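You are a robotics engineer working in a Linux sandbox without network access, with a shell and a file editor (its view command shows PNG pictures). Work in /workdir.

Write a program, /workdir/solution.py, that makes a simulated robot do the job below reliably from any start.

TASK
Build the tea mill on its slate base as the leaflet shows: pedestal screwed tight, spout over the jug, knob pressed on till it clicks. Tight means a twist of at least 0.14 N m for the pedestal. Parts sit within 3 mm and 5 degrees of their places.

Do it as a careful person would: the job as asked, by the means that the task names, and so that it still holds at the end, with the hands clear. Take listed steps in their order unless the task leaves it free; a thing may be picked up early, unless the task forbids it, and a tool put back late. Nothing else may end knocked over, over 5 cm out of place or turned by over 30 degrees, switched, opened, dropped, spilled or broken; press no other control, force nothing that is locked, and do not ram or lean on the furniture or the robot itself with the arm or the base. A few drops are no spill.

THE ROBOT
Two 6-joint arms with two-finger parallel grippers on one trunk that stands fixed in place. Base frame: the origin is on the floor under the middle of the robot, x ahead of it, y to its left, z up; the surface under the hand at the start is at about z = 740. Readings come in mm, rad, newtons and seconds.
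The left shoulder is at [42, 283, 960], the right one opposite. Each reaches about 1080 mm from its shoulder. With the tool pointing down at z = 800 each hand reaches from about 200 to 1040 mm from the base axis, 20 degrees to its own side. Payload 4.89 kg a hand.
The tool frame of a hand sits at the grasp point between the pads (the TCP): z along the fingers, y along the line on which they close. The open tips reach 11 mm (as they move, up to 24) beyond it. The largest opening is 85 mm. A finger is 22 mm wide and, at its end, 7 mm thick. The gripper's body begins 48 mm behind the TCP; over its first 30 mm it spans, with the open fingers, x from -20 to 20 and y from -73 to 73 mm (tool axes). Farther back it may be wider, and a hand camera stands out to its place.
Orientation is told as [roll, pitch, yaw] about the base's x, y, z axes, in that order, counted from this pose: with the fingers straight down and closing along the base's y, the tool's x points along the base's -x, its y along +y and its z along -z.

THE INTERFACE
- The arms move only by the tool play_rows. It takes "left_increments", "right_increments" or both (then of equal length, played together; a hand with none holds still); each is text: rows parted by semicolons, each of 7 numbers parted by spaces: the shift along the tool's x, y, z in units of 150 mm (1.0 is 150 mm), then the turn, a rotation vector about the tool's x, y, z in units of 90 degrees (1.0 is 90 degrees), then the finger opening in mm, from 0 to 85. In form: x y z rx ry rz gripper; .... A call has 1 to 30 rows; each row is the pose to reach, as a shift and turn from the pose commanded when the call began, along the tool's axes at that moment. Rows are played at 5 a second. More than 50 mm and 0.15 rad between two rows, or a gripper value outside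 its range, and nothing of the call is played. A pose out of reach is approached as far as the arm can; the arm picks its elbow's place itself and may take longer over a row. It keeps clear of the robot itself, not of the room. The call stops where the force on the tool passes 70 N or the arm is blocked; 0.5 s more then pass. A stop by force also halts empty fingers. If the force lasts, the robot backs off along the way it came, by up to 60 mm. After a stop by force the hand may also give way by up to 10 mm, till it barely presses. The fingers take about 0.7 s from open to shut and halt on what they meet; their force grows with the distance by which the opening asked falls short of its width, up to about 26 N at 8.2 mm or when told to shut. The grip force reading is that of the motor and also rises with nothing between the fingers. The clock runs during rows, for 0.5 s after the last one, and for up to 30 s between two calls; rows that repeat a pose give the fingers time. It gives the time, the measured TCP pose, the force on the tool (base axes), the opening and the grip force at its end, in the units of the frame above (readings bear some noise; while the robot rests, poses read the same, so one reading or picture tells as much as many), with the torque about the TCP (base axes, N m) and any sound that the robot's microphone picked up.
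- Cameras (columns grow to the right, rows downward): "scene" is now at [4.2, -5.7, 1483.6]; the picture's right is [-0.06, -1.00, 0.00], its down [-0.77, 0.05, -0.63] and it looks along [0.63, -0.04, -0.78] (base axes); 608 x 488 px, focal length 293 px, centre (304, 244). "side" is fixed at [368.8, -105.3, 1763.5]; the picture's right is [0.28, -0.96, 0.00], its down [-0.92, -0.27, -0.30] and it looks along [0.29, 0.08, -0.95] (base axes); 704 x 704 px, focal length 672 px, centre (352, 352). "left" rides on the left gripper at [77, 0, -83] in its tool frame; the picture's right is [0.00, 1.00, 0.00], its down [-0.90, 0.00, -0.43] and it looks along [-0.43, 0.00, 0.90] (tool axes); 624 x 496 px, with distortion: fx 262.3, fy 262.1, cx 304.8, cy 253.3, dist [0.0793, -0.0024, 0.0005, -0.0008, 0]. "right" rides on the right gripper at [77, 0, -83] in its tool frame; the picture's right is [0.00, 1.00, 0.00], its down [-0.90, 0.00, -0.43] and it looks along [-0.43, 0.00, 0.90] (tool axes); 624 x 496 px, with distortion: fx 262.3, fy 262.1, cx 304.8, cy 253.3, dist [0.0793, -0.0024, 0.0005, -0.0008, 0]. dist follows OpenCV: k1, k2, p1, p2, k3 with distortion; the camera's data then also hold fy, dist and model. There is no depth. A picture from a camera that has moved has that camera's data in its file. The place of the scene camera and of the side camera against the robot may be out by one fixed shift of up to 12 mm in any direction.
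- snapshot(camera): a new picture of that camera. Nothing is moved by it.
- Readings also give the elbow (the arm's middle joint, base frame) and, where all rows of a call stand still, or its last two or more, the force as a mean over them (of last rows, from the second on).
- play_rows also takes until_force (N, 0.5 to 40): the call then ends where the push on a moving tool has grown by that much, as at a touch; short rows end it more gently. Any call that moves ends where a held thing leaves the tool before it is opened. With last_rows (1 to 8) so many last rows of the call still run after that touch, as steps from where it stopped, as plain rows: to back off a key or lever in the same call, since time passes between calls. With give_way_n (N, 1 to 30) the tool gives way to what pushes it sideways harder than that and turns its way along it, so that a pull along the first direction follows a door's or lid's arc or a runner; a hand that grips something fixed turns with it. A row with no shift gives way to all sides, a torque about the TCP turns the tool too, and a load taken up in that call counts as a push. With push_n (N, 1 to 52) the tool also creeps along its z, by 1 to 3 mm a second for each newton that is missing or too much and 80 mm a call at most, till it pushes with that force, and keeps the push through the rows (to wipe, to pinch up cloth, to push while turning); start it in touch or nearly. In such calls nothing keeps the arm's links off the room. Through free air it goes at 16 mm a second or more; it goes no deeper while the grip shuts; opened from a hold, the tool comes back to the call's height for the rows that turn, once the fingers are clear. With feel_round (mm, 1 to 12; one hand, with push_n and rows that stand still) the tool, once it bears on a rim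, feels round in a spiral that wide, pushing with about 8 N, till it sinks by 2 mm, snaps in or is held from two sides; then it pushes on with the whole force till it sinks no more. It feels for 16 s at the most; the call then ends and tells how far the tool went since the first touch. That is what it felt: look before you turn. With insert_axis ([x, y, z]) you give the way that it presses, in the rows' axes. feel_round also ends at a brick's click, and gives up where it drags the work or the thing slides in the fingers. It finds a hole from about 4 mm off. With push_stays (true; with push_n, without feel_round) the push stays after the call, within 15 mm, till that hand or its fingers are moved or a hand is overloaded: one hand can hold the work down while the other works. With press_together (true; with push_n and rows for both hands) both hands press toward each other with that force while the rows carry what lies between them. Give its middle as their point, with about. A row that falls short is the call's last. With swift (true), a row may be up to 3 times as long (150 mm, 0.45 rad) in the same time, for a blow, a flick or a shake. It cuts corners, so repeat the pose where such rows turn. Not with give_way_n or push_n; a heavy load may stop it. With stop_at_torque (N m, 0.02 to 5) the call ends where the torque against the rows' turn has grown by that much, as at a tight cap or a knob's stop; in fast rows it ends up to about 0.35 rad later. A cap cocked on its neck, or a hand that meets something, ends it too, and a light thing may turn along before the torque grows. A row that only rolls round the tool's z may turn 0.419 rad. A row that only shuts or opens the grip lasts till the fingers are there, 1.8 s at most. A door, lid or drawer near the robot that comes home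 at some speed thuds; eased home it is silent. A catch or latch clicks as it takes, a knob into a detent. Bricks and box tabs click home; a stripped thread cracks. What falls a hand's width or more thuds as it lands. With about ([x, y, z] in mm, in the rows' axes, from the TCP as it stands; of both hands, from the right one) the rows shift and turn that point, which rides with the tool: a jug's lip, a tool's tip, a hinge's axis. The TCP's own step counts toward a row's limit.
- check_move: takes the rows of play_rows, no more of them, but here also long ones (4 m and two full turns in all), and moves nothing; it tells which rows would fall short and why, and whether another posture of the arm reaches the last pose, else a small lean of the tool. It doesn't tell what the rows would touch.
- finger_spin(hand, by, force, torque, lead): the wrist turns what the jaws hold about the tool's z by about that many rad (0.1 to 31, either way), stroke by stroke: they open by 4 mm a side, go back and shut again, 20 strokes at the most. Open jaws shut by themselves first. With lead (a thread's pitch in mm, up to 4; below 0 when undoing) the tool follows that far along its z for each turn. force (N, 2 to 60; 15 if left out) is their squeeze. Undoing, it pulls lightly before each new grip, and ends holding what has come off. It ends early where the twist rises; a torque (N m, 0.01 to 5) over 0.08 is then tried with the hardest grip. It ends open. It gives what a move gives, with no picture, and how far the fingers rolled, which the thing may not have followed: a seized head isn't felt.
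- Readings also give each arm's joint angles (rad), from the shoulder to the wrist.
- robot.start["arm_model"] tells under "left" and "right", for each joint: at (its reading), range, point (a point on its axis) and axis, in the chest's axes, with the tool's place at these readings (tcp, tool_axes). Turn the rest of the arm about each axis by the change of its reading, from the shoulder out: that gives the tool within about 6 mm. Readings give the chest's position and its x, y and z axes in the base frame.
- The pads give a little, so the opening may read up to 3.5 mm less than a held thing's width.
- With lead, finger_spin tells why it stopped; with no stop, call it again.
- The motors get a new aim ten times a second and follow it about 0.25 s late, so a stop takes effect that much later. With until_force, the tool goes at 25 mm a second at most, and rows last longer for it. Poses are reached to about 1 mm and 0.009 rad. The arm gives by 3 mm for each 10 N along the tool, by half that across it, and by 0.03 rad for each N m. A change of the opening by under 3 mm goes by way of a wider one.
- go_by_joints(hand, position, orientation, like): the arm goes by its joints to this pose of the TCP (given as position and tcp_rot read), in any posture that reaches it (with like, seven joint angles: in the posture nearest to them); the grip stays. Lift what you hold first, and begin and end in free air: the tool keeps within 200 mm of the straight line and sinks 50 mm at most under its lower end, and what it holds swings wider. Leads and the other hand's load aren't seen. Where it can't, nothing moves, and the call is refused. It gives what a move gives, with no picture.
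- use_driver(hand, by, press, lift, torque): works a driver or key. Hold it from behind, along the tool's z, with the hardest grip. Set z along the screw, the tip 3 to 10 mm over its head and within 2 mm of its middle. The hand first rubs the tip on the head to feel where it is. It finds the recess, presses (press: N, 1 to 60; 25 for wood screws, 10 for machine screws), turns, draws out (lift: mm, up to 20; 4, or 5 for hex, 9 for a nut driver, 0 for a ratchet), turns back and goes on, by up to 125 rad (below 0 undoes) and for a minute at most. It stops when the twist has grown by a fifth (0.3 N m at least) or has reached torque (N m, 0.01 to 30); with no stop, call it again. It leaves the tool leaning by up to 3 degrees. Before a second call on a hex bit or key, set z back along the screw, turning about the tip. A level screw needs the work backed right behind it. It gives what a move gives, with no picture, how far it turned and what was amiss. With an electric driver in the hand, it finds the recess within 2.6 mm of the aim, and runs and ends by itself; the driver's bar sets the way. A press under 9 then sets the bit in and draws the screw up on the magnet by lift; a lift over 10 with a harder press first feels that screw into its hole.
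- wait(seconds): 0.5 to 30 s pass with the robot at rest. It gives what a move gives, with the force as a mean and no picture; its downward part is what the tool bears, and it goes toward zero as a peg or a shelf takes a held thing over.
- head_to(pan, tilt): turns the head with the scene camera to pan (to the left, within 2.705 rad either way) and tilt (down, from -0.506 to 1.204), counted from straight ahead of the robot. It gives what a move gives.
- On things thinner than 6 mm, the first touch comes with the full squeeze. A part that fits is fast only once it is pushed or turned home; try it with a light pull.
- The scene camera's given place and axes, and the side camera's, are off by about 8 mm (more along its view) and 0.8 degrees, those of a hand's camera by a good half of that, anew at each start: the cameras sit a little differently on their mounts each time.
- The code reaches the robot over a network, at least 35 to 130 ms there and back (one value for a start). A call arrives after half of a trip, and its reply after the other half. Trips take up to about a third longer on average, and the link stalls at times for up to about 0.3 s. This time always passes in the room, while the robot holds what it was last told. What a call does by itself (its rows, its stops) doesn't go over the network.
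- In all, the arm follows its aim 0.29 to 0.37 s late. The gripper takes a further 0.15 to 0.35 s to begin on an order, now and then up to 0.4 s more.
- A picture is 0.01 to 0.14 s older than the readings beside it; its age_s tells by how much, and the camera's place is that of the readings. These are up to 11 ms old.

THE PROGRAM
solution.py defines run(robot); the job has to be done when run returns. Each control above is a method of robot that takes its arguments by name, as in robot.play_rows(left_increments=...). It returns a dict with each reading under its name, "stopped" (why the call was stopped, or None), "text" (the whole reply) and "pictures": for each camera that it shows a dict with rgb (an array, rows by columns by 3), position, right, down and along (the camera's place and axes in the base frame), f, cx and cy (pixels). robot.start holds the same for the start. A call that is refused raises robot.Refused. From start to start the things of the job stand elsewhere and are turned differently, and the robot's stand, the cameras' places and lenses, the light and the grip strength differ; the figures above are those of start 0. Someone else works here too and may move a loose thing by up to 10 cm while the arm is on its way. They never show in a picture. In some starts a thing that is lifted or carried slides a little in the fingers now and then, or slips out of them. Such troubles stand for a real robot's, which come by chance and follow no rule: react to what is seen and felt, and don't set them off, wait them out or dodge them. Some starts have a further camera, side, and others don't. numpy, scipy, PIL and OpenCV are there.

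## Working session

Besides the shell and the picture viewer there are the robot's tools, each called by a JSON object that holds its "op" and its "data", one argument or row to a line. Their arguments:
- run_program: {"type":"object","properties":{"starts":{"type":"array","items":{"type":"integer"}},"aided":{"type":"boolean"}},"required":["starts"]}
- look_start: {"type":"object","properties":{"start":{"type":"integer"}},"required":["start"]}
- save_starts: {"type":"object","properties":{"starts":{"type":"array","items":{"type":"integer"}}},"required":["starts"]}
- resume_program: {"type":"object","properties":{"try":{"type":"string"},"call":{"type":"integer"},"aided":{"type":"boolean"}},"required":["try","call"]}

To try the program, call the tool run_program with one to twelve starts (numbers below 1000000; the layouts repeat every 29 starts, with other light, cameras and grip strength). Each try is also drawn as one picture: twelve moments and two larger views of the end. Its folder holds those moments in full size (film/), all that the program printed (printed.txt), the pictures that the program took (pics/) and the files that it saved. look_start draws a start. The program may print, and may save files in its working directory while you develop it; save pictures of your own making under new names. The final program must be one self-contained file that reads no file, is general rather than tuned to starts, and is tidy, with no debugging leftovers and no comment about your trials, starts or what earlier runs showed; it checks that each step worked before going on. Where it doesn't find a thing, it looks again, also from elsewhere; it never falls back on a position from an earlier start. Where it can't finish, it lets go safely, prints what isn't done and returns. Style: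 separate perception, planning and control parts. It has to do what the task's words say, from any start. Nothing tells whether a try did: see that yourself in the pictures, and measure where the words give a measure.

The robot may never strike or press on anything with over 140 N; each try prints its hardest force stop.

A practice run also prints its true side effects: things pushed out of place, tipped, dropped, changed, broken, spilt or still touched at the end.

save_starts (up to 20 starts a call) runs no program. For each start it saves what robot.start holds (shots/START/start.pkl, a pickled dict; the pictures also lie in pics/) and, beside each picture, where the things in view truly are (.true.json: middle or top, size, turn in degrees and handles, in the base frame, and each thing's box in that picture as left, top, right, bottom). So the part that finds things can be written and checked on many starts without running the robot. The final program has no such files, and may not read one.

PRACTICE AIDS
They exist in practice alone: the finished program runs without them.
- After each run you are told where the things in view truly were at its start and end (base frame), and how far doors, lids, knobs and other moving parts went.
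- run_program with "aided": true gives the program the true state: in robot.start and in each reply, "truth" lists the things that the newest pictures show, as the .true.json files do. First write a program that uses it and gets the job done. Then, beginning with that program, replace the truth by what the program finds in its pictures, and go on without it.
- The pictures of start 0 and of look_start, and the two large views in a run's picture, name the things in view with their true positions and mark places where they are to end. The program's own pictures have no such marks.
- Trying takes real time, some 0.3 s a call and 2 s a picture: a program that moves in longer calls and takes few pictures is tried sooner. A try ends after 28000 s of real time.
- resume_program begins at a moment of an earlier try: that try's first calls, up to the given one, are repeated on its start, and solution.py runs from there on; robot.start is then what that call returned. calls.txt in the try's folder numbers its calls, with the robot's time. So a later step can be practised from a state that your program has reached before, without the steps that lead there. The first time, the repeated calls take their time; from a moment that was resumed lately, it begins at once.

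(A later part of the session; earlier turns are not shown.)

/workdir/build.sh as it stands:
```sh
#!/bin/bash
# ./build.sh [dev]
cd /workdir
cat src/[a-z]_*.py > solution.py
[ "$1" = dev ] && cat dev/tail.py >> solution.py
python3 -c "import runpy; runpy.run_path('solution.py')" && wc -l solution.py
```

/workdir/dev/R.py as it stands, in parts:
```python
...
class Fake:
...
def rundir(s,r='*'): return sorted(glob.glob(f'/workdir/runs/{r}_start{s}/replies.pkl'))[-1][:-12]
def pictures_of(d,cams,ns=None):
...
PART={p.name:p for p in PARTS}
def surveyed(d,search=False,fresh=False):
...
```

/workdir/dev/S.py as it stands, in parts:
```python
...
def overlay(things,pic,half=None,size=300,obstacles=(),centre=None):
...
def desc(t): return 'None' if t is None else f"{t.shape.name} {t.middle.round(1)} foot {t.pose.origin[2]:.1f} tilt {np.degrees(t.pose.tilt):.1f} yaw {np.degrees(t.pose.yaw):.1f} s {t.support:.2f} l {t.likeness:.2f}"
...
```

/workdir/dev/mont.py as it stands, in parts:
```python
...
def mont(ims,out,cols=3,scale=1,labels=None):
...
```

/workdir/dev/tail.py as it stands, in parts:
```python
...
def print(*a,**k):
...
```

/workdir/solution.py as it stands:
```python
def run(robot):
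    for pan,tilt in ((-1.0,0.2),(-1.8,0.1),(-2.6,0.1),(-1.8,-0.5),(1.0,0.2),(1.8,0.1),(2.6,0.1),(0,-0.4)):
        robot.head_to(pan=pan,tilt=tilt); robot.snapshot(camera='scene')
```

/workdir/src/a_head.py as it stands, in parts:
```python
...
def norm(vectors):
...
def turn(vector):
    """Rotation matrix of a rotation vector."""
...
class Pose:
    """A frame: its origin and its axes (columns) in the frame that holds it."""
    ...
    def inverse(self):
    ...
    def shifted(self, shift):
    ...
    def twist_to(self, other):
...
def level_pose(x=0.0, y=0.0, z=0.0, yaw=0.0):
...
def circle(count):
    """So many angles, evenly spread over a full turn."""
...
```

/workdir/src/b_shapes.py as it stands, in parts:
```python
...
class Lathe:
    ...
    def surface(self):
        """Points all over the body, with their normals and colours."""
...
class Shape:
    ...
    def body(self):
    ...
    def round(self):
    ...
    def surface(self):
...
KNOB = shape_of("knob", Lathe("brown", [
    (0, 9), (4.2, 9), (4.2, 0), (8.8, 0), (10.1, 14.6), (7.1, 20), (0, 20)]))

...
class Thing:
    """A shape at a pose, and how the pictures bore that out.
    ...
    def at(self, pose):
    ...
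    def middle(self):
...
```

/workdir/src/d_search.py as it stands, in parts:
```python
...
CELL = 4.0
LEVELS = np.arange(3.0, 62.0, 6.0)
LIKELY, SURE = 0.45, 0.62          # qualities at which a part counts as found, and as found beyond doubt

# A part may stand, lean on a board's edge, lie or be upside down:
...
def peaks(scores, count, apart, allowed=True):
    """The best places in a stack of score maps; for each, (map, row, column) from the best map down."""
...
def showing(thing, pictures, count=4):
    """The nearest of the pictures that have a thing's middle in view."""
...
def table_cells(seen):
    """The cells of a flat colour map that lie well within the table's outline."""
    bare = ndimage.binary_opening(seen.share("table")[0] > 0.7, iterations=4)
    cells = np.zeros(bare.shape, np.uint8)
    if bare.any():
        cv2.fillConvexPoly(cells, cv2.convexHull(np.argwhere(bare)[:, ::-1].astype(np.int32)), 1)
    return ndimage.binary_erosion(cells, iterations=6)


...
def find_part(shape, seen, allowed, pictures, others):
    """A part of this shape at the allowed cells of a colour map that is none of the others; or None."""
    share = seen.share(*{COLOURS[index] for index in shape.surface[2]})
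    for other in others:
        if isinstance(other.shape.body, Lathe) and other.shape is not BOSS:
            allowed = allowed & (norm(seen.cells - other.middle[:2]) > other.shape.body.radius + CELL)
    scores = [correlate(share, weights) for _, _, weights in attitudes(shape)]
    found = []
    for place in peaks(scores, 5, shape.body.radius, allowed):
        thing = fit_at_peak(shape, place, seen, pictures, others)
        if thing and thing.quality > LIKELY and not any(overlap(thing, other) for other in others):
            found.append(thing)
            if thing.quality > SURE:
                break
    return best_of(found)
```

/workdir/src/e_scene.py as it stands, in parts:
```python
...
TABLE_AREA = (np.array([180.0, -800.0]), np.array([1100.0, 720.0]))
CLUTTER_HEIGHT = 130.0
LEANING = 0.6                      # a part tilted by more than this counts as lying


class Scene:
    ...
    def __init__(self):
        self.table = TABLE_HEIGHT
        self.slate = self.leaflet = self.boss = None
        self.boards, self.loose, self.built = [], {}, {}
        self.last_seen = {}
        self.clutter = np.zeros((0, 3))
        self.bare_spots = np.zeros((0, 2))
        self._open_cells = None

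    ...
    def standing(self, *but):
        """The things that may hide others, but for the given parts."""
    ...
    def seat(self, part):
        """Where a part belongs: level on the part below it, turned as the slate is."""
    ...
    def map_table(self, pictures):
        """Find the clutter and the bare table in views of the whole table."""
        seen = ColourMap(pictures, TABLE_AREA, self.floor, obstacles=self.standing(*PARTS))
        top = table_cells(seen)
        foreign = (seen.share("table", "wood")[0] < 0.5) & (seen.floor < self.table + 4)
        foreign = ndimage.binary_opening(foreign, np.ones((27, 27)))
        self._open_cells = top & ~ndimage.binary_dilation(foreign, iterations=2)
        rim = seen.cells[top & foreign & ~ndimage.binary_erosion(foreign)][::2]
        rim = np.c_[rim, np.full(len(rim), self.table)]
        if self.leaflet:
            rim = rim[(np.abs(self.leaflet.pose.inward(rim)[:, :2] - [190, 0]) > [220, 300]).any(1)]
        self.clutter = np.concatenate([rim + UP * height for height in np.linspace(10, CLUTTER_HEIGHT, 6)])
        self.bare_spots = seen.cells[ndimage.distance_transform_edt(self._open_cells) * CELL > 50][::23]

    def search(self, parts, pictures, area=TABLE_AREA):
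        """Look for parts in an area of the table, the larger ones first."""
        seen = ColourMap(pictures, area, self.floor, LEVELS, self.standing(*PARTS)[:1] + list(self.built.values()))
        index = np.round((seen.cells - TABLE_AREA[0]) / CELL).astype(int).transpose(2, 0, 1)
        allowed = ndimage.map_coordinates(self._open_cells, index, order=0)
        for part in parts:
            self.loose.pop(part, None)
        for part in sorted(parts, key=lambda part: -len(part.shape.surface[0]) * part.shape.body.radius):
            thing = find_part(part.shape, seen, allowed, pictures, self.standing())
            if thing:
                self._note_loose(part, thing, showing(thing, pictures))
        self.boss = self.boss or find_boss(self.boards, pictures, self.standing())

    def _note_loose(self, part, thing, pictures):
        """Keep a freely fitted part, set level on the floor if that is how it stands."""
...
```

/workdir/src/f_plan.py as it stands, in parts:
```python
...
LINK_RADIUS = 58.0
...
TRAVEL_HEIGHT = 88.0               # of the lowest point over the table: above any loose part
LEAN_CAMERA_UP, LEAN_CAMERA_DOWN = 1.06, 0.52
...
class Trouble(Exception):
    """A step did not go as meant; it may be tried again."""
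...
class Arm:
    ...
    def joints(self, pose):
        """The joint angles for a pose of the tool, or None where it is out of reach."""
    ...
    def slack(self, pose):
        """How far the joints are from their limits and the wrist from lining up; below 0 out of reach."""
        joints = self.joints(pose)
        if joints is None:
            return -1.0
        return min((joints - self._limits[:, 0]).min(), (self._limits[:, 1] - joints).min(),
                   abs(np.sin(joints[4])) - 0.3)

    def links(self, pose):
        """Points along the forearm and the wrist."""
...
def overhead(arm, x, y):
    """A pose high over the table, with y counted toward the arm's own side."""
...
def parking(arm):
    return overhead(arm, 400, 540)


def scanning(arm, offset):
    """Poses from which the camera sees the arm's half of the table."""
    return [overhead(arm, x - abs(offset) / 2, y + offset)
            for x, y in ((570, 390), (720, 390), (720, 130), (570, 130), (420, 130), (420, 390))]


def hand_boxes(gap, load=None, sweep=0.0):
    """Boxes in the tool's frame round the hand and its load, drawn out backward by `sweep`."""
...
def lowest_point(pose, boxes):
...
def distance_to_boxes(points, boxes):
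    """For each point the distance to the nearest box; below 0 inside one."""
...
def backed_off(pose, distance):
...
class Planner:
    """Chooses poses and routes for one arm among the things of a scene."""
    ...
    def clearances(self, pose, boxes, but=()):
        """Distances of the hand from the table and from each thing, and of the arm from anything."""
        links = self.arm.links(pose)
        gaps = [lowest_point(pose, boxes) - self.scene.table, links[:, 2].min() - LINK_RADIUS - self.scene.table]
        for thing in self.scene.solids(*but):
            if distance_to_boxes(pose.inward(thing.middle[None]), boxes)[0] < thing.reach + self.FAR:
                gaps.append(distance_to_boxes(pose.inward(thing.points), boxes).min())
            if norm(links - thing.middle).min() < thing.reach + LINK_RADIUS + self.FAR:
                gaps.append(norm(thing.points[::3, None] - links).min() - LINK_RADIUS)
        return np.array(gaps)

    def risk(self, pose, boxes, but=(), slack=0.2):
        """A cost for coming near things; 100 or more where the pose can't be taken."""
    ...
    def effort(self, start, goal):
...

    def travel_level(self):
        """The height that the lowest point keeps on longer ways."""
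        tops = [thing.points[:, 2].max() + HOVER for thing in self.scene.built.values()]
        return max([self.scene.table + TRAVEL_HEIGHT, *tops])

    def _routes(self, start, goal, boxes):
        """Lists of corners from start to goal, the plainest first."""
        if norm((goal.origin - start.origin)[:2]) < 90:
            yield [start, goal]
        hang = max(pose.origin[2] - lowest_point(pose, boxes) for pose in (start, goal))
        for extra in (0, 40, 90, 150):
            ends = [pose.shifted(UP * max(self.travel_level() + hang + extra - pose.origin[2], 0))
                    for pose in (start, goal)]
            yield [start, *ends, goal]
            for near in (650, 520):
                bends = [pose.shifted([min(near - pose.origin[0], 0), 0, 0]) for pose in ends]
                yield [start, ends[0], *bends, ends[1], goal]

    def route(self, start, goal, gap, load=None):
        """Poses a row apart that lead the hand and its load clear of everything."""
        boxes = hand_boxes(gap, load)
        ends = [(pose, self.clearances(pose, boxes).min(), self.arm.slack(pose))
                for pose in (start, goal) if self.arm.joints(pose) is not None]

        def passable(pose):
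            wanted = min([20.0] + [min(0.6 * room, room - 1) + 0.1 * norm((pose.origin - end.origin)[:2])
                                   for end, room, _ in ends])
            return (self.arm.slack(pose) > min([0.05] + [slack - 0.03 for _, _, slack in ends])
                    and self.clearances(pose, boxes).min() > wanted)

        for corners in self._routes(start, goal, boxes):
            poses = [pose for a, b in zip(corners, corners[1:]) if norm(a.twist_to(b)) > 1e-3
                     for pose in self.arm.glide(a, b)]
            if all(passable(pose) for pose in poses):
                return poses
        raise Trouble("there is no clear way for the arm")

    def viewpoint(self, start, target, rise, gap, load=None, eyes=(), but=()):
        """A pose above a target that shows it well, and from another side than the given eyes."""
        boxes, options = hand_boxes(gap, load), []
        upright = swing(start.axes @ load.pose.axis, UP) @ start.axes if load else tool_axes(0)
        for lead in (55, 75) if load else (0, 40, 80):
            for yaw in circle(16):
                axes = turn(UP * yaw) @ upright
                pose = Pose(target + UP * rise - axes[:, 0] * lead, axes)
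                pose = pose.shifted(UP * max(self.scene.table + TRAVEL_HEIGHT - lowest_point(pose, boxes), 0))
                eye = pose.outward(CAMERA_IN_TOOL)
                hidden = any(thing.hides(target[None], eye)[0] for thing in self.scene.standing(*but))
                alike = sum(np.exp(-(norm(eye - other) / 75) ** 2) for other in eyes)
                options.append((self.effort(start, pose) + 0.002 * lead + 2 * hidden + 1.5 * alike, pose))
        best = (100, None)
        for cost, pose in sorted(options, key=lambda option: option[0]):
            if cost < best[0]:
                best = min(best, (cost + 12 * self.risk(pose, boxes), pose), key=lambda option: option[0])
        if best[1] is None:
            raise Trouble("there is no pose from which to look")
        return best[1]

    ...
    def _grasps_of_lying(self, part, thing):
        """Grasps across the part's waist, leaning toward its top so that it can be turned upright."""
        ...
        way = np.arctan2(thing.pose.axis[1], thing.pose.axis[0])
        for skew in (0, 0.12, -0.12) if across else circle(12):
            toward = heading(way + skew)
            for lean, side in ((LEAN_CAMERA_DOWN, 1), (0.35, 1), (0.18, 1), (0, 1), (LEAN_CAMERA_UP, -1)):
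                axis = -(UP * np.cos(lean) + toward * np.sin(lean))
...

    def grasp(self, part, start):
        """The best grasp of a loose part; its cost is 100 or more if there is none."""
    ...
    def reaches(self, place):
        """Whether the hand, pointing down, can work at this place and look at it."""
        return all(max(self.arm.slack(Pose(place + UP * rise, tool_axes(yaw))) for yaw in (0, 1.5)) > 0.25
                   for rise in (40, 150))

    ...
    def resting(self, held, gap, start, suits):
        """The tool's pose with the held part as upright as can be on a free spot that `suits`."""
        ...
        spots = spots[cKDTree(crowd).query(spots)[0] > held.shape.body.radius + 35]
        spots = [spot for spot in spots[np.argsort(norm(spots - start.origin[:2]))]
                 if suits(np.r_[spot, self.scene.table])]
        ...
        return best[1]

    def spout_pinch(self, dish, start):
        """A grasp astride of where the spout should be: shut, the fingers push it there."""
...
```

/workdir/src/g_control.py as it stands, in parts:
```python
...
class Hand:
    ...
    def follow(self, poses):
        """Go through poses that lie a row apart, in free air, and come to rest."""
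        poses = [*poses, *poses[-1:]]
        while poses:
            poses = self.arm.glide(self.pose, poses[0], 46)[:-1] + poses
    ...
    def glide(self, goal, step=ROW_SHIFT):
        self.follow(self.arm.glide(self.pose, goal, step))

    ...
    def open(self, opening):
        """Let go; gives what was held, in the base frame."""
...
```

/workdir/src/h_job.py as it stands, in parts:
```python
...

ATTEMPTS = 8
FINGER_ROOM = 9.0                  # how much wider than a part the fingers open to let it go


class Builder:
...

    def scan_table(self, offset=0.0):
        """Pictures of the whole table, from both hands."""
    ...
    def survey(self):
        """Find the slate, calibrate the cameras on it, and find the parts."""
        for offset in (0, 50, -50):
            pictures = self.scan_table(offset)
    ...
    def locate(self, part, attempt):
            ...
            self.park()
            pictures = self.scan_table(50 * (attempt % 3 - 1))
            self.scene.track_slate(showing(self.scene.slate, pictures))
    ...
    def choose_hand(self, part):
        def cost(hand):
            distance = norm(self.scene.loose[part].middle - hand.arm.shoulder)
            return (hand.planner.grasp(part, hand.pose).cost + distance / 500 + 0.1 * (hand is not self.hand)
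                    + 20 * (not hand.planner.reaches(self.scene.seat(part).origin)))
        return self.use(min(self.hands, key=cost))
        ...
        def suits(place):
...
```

View /workdir/tmp/a.png

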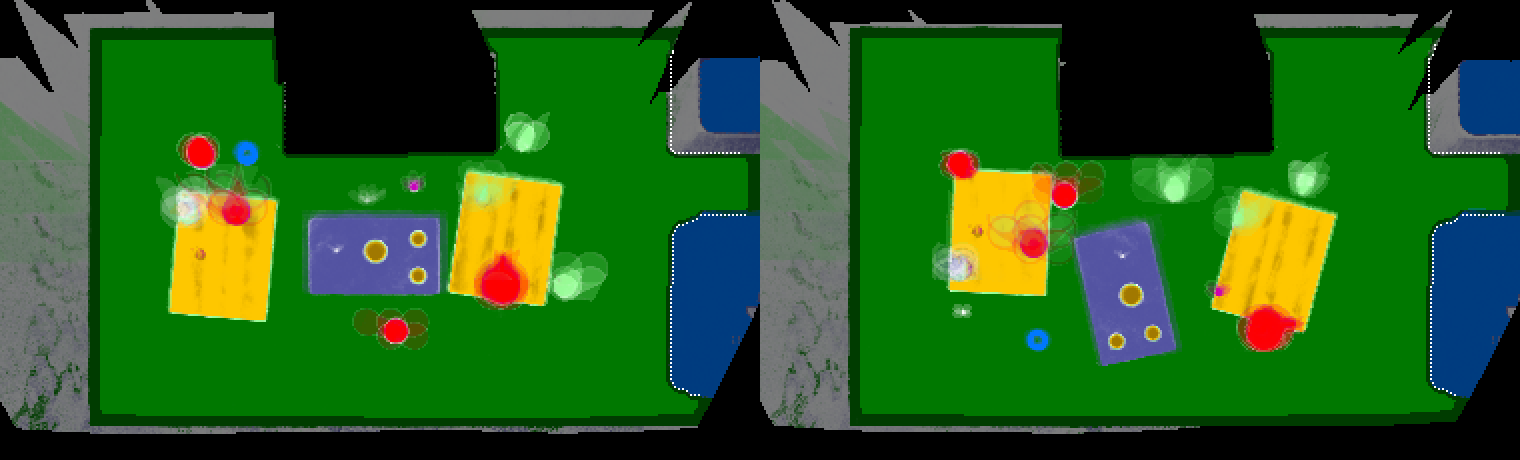

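```bash
cd /workdir && cat > dev/t12.py <<'EOF'
from R import *
d=rundir(42); sc,cams=surveyed(d,True,True); st=Fake(d).start
part=PART['cup 2']; th=sc.loose[part]; print(desc(th),th.pose.axis)
for side in('left','right'):
    A=Arm(st,side); P=Planner(sc,A); t0=time.time(); g=P.grasp(part,parking(A)); print(side,g.cost,g.pose.origin,g.pose.axis,time.time()-t0,[P.reaches(sc.seat(part).origin)])
    if side=='right':
        for pose,w,dep,c in list(P._grasps_of_lying(part,th))[:20]:
            print(pose.origin,pose.axis,round(c,2),round(A.slack(pose),2),A.joints(pose),P.clearances(pose,hand_boxes(60,sweep=dep+22),[part]) if A.slack(pose)>0 else '')
d=rundir(0); sc,cams=surveyed(d); sv=list(pictures_of(d,cams,range(30)).values())[:12]
import S
f=S.fit_at_peak
def g(*a):
    r=f(*a); print('  peak',a[2].cells[a[1][0][1:]],desc(r)); return r
S.fit_at_peak=g
sc.search([PART[n] for n in('spout dish','pot','jug')],sv)
EOF
export OMP_NUM_THREADS=1; python3 dev/t12.py
```

```text
cup [ 720.3 -364.9  762.2] foot 759.5 tilt 81.2 yaw 53.8 s 0.92 l 0.84 [ 0.954 -0.259  0.152]
left inf [ 730.861 -367.797  770.146] [-0.479  0.13  -0.868] 2.0544443130493164 [True]
right inf [ 730.861 -367.797  770.146] [-0.479  0.13  -0.868] 0.8537251949310303 [True]
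[ 730.861 -367.797  770.146] [-0.479  0.13  -0.868] 0.19 0.02 [-0.145  0.934  1.122  1.54   1.512 -3.037] [  8.901 139.355  31.136  39.631  55.468]
[ 732.778 -368.318  773.617] [-0.479  0.13  -0.868] 0.28 0.02 [-0.145  0.934  1.111  1.529  1.511 -3.036] [ 12.372 143.35   34.53   39.631  55.677]
[ 734.696 -368.84   777.088] [-0.479  0.13  -0.868] 0.5 0.02 [-0.146  0.935  1.1    1.519  1.512 -3.037] [ 15.843 146.349  38.043  39.631  56.499]
[ 736.135 -369.231  779.692] [-0.479  0.13  -0.868] 1.25 0.02 [-0.146  0.934  1.094  1.512  1.512 -3.037] [ 18.447 149.346  40.736  39.631  57.111]
[ 729.687 -367.477  770.711] [-0.331  0.09  -0.939] 0.21 0.03 [-0.138  0.835  1.31   1.798  1.527 -3.021] [  9.81  154.07   30.953  46.563  72.433]
[ 731.01  -367.837  774.468] [-0.331  0.09  -0.939] 0.29 0.03 [-0.139  0.833  1.305  1.791  1.527 -3.023] [ 13.567 157.068  33.741  47.284  73.517]
[ 732.334 -368.197  778.226] [-0.331  0.09  -0.939] 0.52 0.03 [-0.139  0.83   1.299  1.782  1.527 -3.022] [ 17.325 161.065  36.753  47.9    74.458]
[ 733.326 -368.467  781.044] [-0.331  0.09  -0.939] 1.27 0.03 [-0.139  0.828  1.293  1.775  1.527 -3.022] [ 20.143 164.062  39.128  48.165  75.081]
[ 728.438 -367.138  771.062] [-0.173  0.047 -0.984] 0.55 0.04 [-0.133  0.755  1.483  2.061  1.544 -3.01 ] [ 11.125 162.589  31.438  53.995  95.622]
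[ 729.129 -367.326  774.998] [-0.173  0.047 -0.984] 0.63 0.04 [-0.132  0.751  1.478  2.052  1.544 -3.01 ] [ 15.06  166.583  33.449  55.162  96.352]
[ 729.82  -367.514  778.933] [-0.173  0.047 -0.984] 0.86 0.04 [-0.134  0.747  1.473  2.043  1.544 -3.011] [ 18.995 170.58   35.795  56.377  97.67 ]
[ 730.338 -367.654  781.885] [-0.173  0.047 -0.984] 1.61 0.04 [-0.134  0.743  1.471  2.037  1.544 -3.011] [ 21.947 173.577  37.738  57.22   98.937]
[ 727.073 -366.767  771.19 ] [-0. -0. -1.] 0.91 0.06 [-0.122  0.698  1.641  2.339  1.571 -2.998] [ 12.917 165.748  32.63   58.955 121.011]
[ 727.073 -366.767  775.19 ] [-0. -0. -1.] 0.99 0.06 [-0.122  0.692  1.639  2.331  1.571 -2.998] [ 16.917 169.735  33.706  60.613 122.384]
[ 727.073 -366.767  779.19 ] [-0. -0. -1.] 1.22 0.06 [-0.122  0.685  1.638  2.323  1.571 -2.998] [ 20.917 173.724  35.206  62.483 123.823]
[ 727.073 -366.767  782.19 ] [-0. -0. -1.] 1.97 0.06 [-0.122  0.68   1.636  2.317  1.571 -2.998] [ 23.917 176.715  36.578  63.98  124.953]
[ 733.723 -368.575  767.152] [-0.842  0.229 -0.489] 0.69 0.01 [-0.159  1.535  0.042  0.522  1.476  0.053] [ 8.926 63.923 35.191 17.743 56.049]
[ 737.09  -369.49   769.107] [-0.842  0.229 -0.489] 0.78 -1.0 None 
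[ 740.457 -370.406  771.063] [-0.842  0.229 -0.489] 1.0 -1.0 None 
[ 742.983 -371.093  772.53 ] [-0.842  0.229 -0.489] 1.75 -1.0 None 
  peak [ 524. -284.] spout dish [ 522.2 -282.6  764.9] foot 749.4 tilt 0.5 yaw -5.2 s 0.77 l 0.96
  peak [ 528. -412.] pot [ 525.1 -408.3  768.4] foot 739.6 tilt 2.8 yaw -0.4 s 0.61 l 0.49
  peak [436. -72.] None
  peak [ 808. -328.] None
  peak [ 696. -248.] None
  peak [780. 316.] None
  peak [ 528. -412.] jug [ 524.2 -409.4  769.9] foot 741.9 tilt 0.4 yaw 0.0 s 0.91 l 0.92
```

```bash
cd /workdir && python3 - <<'EOF'
p='/workdir/src/f_plan.py'; s=open(p).read()
s=s.replace('''        return min((joints - self._limits[:, 0]).min(), (self._limits[:, 1] - joints).min(),
                   abs(np.sin(joints[4])) - 0.3)''','''        margins = np.minimum(joints - self._limits[:, 0], self._limits[:, 1] - joints)
        return min(*margins[:5], 3 * margins[5], abs(np.sin(joints[4])) - 0.3)''')
s=s.replace("return overhead(arm, 400, 540)","return overhead(arm, 340, 400)")
s=s.replace("overhead(arm, x - abs(offset) / 2, y + offset)","overhead(arm, x - offset / 2, y - offset)")
s=s.replace('''        gaps = [lowest_point(pose, boxes) - self.scene.table, links[:, 2].min() - LINK_RADIUS - self.scene.table]
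''','''        gaps = [lowest_point(pose, boxes) - self.scene.table, links[:, 2].min() - LINK_RADIUS - self.scene.table,
                distance_to_boxes(links, self.scene.shelf[None]).min() - LINK_RADIUS]
''')
a=s.index("    def travel_level("); b=s.index("    def route(")
s=s[:a]+'''    def _routes(self, start, goal, boxes):
        """Lists of corners from start to goal, the plainest and lowest first."""
        def raised(pose, extra):
            return pose.shifted(UP * max(self.scene.table + TRAVEL_HEIGHT + hang + extra - pose.origin[2], 0))

        if norm((goal.origin - start.origin)[:2]) < 90:
            yield [start, goal]
        hang = max(pose.origin[2] - lowest_point(pose, boxes) for pose in (start, goal))
        low = raised(start, 0), raised(goal, 0)
        line = self.arm.glide(*low)
        halfway = line[(len(line) - 1) // 2]
        for extra in (0, 40, 85, 130, 180):
            ends = raised(start, extra), raised(goal, extra)
            yield [start, *ends, goal]
            yield [start, low[0], raised(halfway, extra), low[1], goal]
            for near in (650, 520):
                bends = [pose.shifted([min(near - pose.origin[0], 0), 0, 0]) for pose in ends]
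                yield [start, ends[0], *bends, ends[1], goal]

'''+s[b:]
s=s.replace('''            poses = [pose for a, b in zip(corners, corners[1:]) if norm(a.twist_to(b)) > 1e-3
                     for pose in self.arm.glide(a, b)]
            if all(passable(pose) for pose in poses):
                return poses
''','''            legs = [self.arm.glide(a, b) for a, b in zip(corners, corners[1:]) if norm(a.twist_to(b)) > 1e-3]
            if all(passable(pose) for leg in legs for pose in leg):
                return [pose for leg in legs for pose in (*leg, leg[-1])] or [goal]
''')
s=s.replace('''"""Poses a row apart that lead the hand and its load clear of everything."""''','''"""Poses a row apart that lead the hand and its load clear of everything, pausing at corners."""''')
s=s.replace('''        for lead in (55, 75) if load else (0, 40, 80):
            for yaw in circle(16):
                axes = turn(UP * yaw) @ upright
                pose = Pose(target + UP * rise - axes[:, 0] * lead, axes)
''','''        for lead, share in ((55, 1), (75, 1)) if load else ((0, 1), (40, 1), (80, 1), (0, 0.7), (-60, 0.7)):
            for yaw in circle(16):
                axes = turn(UP * yaw) @ upright
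                pose = Pose(target + UP * rise * share - axes[:, 0] * lead, axes)
''')
s=s.replace('''                options.append((self.effort(start, pose) + 0.002 * lead + 2 * hidden + 1.5 * alike, pose))
''','''                flaws = 0.002 * abs(lead) + 2 * (1 - share) + 2 * hidden + 1.5 * alike
                options.append((self.effort(start, pose) + flaws, pose))
''')
s=s.replace("for skew in (0, 0.12, -0.12) if across else circle(12):","for skew in (0, 0.08, -0.08, 0.17, -0.17) if across else circle(12):")
s=s.replace("((LEAN_CAMERA_DOWN, 1), (0.35, 1), (0.18, 1), (0, 1), (LEAN_CAMERA_UP, -1))","((LEAN_CAMERA_DOWN, 1), (0.35, 1), (0.18, 1), (0, 1), (LEAN_CAMERA_UP, -1), (0.8, -1))")
s=s.replace('''                   for rise in (40, 150))''','''                   for rise in (40, 150))''')
open(p,'w').write(s)

p='/workdir/src/g_control.py'; s=open(p).read()
s=s.replace('''        """Go through poses that lie a row apart, in free air, and come to rest."""
        poses = [*poses, *poses[-1:]]
''','''        """Go through poses that lie a row apart, in free air."""
''')
s=s.replace("self.follow(self.arm.glide(self.pose, goal, step))","self.follow([*self.arm.glide(self.pose, goal, step), goal])")
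open(p,'w').write(s)

p='/workdir/src/e_scene.py'; s=open(p).read()
s=s.replace('''CLUTTER_HEIGHT = 130.0
''','''CLUTTER_HEIGHT = 130.0
# A wall shelf overhangs the table's right end: its box, with y counted from the table's left edge.
SHELF = np.array([(100.0, -1600.0, 1215.0), (1200.0, -1230.0, 2000.0)])
''')
s=s.replace('''        self.clutter = np.zeros((0, 3))
''','''        self.shelf = SHELF + [0, 640, 0]
        self.clutter = np.zeros((0, 3))
''')
s=s.replace('''        """Find the clutter and the bare table in views of the whole table."""''','''        """Find the table's edge, its clutter and its bare spots in views of the whole table."""''')
s=s.replace('''        top = table_cells(seen)
''','''        top = table_cells(seen)
        self.shelf = np.minimum(self.shelf, SHELF + [0, seen.cells[top][:, 1].max() + TABLE_MARGIN, 0])
''')
s=s.replace('''        """Look for parts in an area of the table, the larger ones first."""''','''        """Look for parts in an area of the table: the larger ones first, and once more for any missed."""''')
s=s.replace('''        for part in sorted(parts, key=lambda part: -len(part.shape.surface[0]) * part.shape.body.radius):
            thing = find_part(part.shape, seen, allowed, pictures, self.standing())
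            if thing:
                self._note_loose(part, thing, showing(thing, pictures))
''','''        parts = sorted(parts, key=lambda part: -len(part.shape.surface[0]) * part.shape.body.radius)
        for part in parts * min(len(parts), 2):
            thing = part not in self.loose and find_part(part.shape, seen, allowed, pictures, self.standing())
            if thing:
                self._note_loose(part, thing, showing(thing, pictures))
''')
open(p,'w').write(s)

p='/workdir/src/d_search.py'; s=open(p).read()
s=s.replace("LEVELS = np.arange(3.0, 62.0, 6.0)\n","LEVELS = np.arange(3.0, 62.0, 6.0)\nTABLE_MARGIN = 24.0\n")
s=s.replace("return ndimage.binary_erosion(cells, iterations=6)","return ndimage.binary_erosion(cells, iterations=int(TABLE_MARGIN / CELL))")
s=s.replace("peaks(scores, 5, shape.body.radius, allowed)","peaks(scores, 6, shape.body.radius, allowed)")
open(p,'w').write(s)

p='/workdir/src/h_job.py'; s=open(p).read()
s=s.replace("for offset in (0, 50, -50):","for offset in SCAN_OFFSETS:")
s=s.replace("self.scan_table(50 * (attempt % 3 - 1))","self.scan_table(SCAN_OFFSETS[(attempt + 1) % len(SCAN_OFFSETS)])")
s=s.replace("def scan_table(self, offset=0.0)","def scan_table(self, offset)")
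s=s.replace("ATTEMPTS = 8\n","ATTEMPTS = 8\nSCAN_OFFSETS = (0, 35, 70)\n")
s=s.replace('''            return (hand.planner.grasp(part, hand.pose).cost + distance / 500 + 0.1 * (hand is not self.hand)
                    + 20 * (not hand.planner.reaches(self.scene.seat(part).origin)))''','''            return (min(hand.planner.grasp(part, hand.pose).cost, 200) + distance / 500 + 0.1 * (hand is not self.hand)
                    + 20 * (not hand.planner.reaches(self.scene.seat(part).origin)))''')
open(p,'w').write(s)
EOF
cat > dev/t13.py <<'EOF'
from R import *
d=rundir(0); sc,cams=surveyed(d); P=pictures_of(d,cams,range(345,376)); print(list(P))
ims=[]
for n,p in P.items():
    t=[t for t in p.truth if t['name']=='wooden knob']
    if not t: continue
    t=t[0]; th=Thing(KNOB,level_pose(*t['centre'][:2],t['centre'][2]-10)); th=fit(th,[p],SLIDING); f=fit(th,[p]); print(n,t['centre'],desc(th),'|',desc(f))
    ims+=[overlay([th],p,size=300)]
mont(ims,'tmp/a.png',4)
EOF
export OMP_NUM_THREADS=1; python3 dev/t13.py
```

```text
[345, 348, 350, 360, 362, 369, 371, 373, 375]
345 [723.0, -110.0, 750.0] knob [ 723.  -110.1  750. ] foot 740.0 tilt 0.0 yaw -0.0 s 0.73 l 0.70 | knob [ 720.7 -106.5  754.7] foot 745.1 tilt 17.8 yaw 1.3 s 0.71 l 0.77
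348 [723.0, -110.0, 750.0] knob [ 722.7 -110.   750. ] foot 740.0 tilt 0.0 yaw 0.0 s 0.78 l 0.79 | knob [ 722.7 -108.4  754.3] foot 744.3 tilt 0.9 yaw -0.0 s 0.81 l 0.77
350 [723.0, -110.0, 750.0] knob [ 722.3 -110.   750. ] foot 740.0 tilt 0.0 yaw 0.0 s 0.72 l 0.74 | knob [ 724.  -108.3  754.6] foot 744.6 tilt 0.1 yaw -0.0 s 0.83 l 0.70
360 [572.0, -7.0, 976.0] knob [571.3  -7.5 976. ] foot 966.0 tilt 0.0 yaw 0.0 s 0.76 l 0.85 | knob [572.   -5.6 979. ] foot 969.0 tilt 0.5 yaw 0.0 s 0.80 l 0.81
362 [597.0, 45.0, 952.0] knob [597.2  44.6 952. ] foot 942.0 tilt 0.0 yaw -0.0 s 0.77 l 0.82 | knob [597.8  46.1 954.4] foot 944.4 tilt 0.5 yaw -0.0 s 0.80 l 0.80
369 [596.0, 44.0, 922.0] knob [595.5  43.5 922. ] foot 912.0 tilt 0.0 yaw -0.0 s 0.63 l 0.72 | knob [596.7  46.3 927. ] foot 917.0 tilt 0.2 yaw -0.0 s 0.79 l 0.70
371 [596.0, 44.0, 922.0] knob [596.5  44.2 922. ] foot 912.0 tilt 0.0 yaw -0.0 s 0.78 l 0.69 | knob [594.4  43.3 928.1] foot 918.1 tilt 0.4 yaw 0.0 s 0.83 l 0.68
373 [596.0, 44.0, 922.0] knob [596.3  45.  922. ] foot 912.0 tilt 0.0 yaw -0.0 s 0.74 l 0.68 | knob [594.5  42.8 926. ] foot 916.0 tilt 0.5 yaw -0.0 s 0.81 l 0.67
375 [596.0, 44.0, 922.0] knob [596.1  44.5 922. ] foot 912.0 tilt 0.0 yaw -0.0 s 0.75 l 0.61 | knob [596.8  44.8 925.1] foot 915.1 tilt 1.0 yaw -0.0 s 0.84 l 0.61
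```

View /workdir/tmp/a.png

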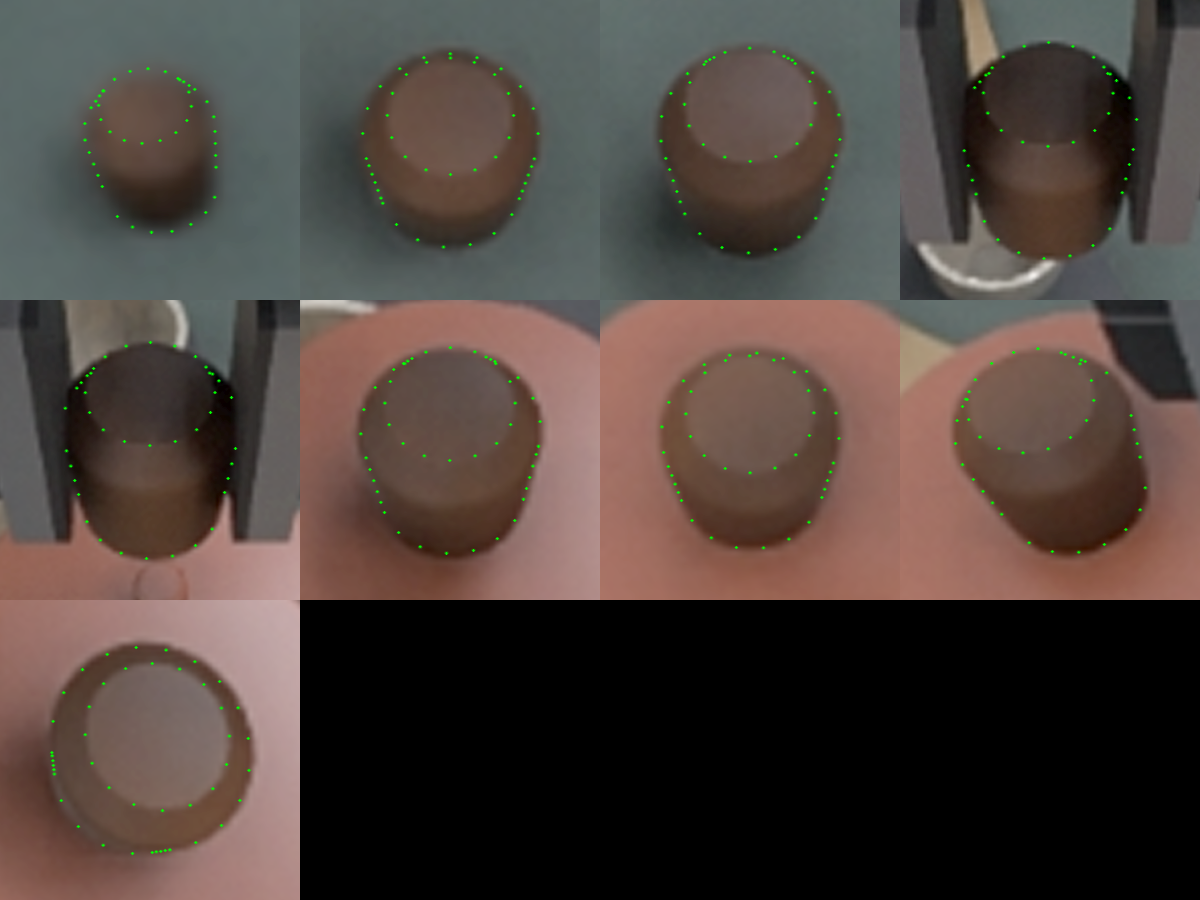

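```bash
cd /workdir && sed -i 's/(4.2, 0), (8.8, 0), (10.1, 14.6), (7.1, 20), (0, 20)/(4.2, 0), (9.0, 0), (10.35, 14.5), (7.25, 20), (0, 20)/' src/b_shapes.py && export OMP_NUM_THREADS=1 && python3 dev/t13.py | cut -d'|' -f2 && cat > dev/t12.py <<'EOF'
from R import *
d=rundir(42); sc,cams=surveyed(d,True,True); st=Fake(d).start; print(sc.shelf,list(map(lambda p:p.name,sc.loose)))
part=PART['cup 2']; th=sc.loose[part]
A=Arm(st,'right'); P=Planner(sc,A); t0=time.time(); g=P.grasp(part,parking(A)); print(g.cost,g.pose.origin,g.pose.axis,time.time()-t0)
held=th.at(g.pose.inverse()@th.pose); del sc.loose[part]
up=g.pose.shifted(UP*50)
r=P.resting(held,49,up,P.reaches); print(r.origin,r.axis,(r@held.pose).tilt,time.time()-t0)
print(len(P.route(up,r.shifted(UP*22),49,held)),time.time()-t0)
EOF
python3 dev/t12.py; ./build.sh dev
```

```text
[345, 348, 350, 360, 362, 369, 371, 373, 375]
 knob [ 721.4 -107.6  753.1] foot 743.6 tilt 18.3 yaw 1.4 s 0.67 l 0.75
 knob [ 722.7 -109.8  750.7] foot 740.7 tilt 0.4 yaw 0.0 s 0.79 l 0.78
 knob [ 722.9 -109.4  751.7] foot 741.7 tilt 0.3 yaw -0.0 s 0.80 l 0.70
 knob [571.5  -7.  976.9] foot 966.9 tilt 0.8 yaw 0.0 s 0.78 l 0.82
 knob [597.3  44.8 952.6] foot 942.6 tilt 0.2 yaw 0.0 s 0.78 l 0.80
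 knob [596.2  44.8 924.3] foot 914.3 tilt 0.3 yaw -0.0 s 0.77 l 0.70
 knob [595.8  43.9 924.5] foot 914.5 tilt 0.5 yaw -0.0 s 0.81 l 0.68
 knob [595.9  44.5 923. ] foot 913.0 tilt 0.5 yaw -0.0 s 0.78 l 0.67
 knob [596.   44.4 921.7] foot 911.7 tilt 0.8 yaw -0.0 s 0.82 l 0.61
[[  100. -1060.  1215.]
 [ 1200.  -690.  2000.]] ['spout dish', 'pot', 'jug', 'strainer', 'pedestal', 'cup 1', 'cup 2', 'lid', 'seal ring', 'knob', 'valve core']
0.6180692999769717 [ 730.912 -368.149  774.468] [-0.323  0.116 -0.939] 1.3010120391845703
[ 708.012 -533.317  770.131] [-0.673 -0.562 -0.481] 3.332000937312528e-08 29.56335997581482
27 29.9677414894104
2059 solution.py
```

```bash
cd /workdir && python3 - <<'EOF'
p='/workdir/src/f_plan.py'; s=open(p).read()
a=s.index("        spots = [spot for spot in spots[np.argsort"); b=s.index('''        if best[1] is None:
            raise Trouble("there is no free spot''')
s=s[:a]+'''        detours = (norm(spots - start.origin[:2]) + 0.7 * norm(spots - self.scene.slate.middle[:2])) / 400
        boxes, best = hand_boxes(gap, sweep=70), (100, None)
        for detour, spot in sorted(zip(detours, map(tuple, spots)))[:120:2]:
            if detour < best[0] and suits(np.r_[spot, self.scene.table]):
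                for yaw in circle(16):
                    axes = turn(UP * yaw) @ upright
                    foot = np.r_[(axes @ held.middle)[:2], (held.points @ axes[2]).min()]
                    pose = Pose(np.r_[spot, self.scene.table] - foot, axes)
                    if all(self.arm.slack(other) > 0.2 for other in (backed_off(pose, 70), pose.shifted(UP * 130))):
                        cost = detour + self.effort(start, pose) + 6 * self.risk(pose, boxes)
                        best = min(best, (cost, pose), key=lambda option: option[0])
'''+s[b:]
open(p,'w').write(s)
EOF
export OMP_NUM_THREADS=1; sed -i 's/surveyed(d,True,True)/surveyed(d,True)/' dev/t12.py; python3 dev/t12.py; ./build.sh dev
```

```text
[[  100. -1060.  1215.]
 [ 1200.  -690.  2000.]] ['spout dish', 'pot', 'jug', 'strainer', 'pedestal', 'cup 1', 'cup 2', 'lid', 'seal ring', 'knob', 'valve core']
0.6180692999769717 [ 730.912 -368.149  774.468] [-0.323  0.116 -0.939] 1.755042314529419
[ 751.06  -386.39   770.131] [ 0.079  0.873 -0.481] 3.332000937312528e-08 33.937222957611084
36 34.66997408866882
2058 solution.py
```

```bash
cd /workdir && python3 - <<'EOF'
p='/workdir/src/f_plan.py'; s=open(p).read()
a=s.index("        boxes, best = hand_boxes(gap, sweep=70), (100, None)"); b=s.index('''    def spout_pinch''')
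s=s[:a]+'''        boxes, options = hand_boxes(gap, sweep=70), []
        for detour, spot in sorted(zip(detours, map(tuple, spots)))[::3]:
            for yaw in circle(16) if len(options) < 50 and suits(np.r_[spot, self.scene.table]) else ():
                axes = turn(UP * yaw) @ upright
                foot = np.r_[(axes @ held.middle)[:2], (held.points @ axes[2]).min()]
                pose = Pose(np.r_[spot, self.scene.table] - foot, axes)
                risk = self.risk(pose, boxes)
                if risk < 100 and min(map(self.arm.slack, (backed_off(pose, 70), pose.shifted(UP * 130)))) > 0.2:
                    sideways = 1 - abs(np.sin(self.arm.joints(pose)[4]))
                    options.append((detour + self.effort(start, pose) + 6 * risk + 2 * sideways, pose))
        if not options:
            raise Trouble("there is no free spot to set the part down")
        return min(options, key=lambda option: option[0])[1]

'''+s[b:]
open(p,'w').write(s)
EOF
export OMP_NUM_THREADS=1; python3 dev/t12.py; ./build.sh dev
```

```text
[[  100. -1060.  1215.]
 [ 1200.  -690.  2000.]] ['spout dish', 'pot', 'jug', 'strainer', 'pedestal', 'cup 1', 'cup 2', 'lid', 'seal ring', 'knob', 'valve core']
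0.6180692999769717 [ 730.912 -368.149  774.468] [-0.323  0.116 -0.939] 1.537583351135254
[ 755.108 -385.959  770.131] [-0.261  0.837 -0.481] 3.332000937312528e-08 6.560864686965942
33 7.370481491088867
2058 solution.py
```

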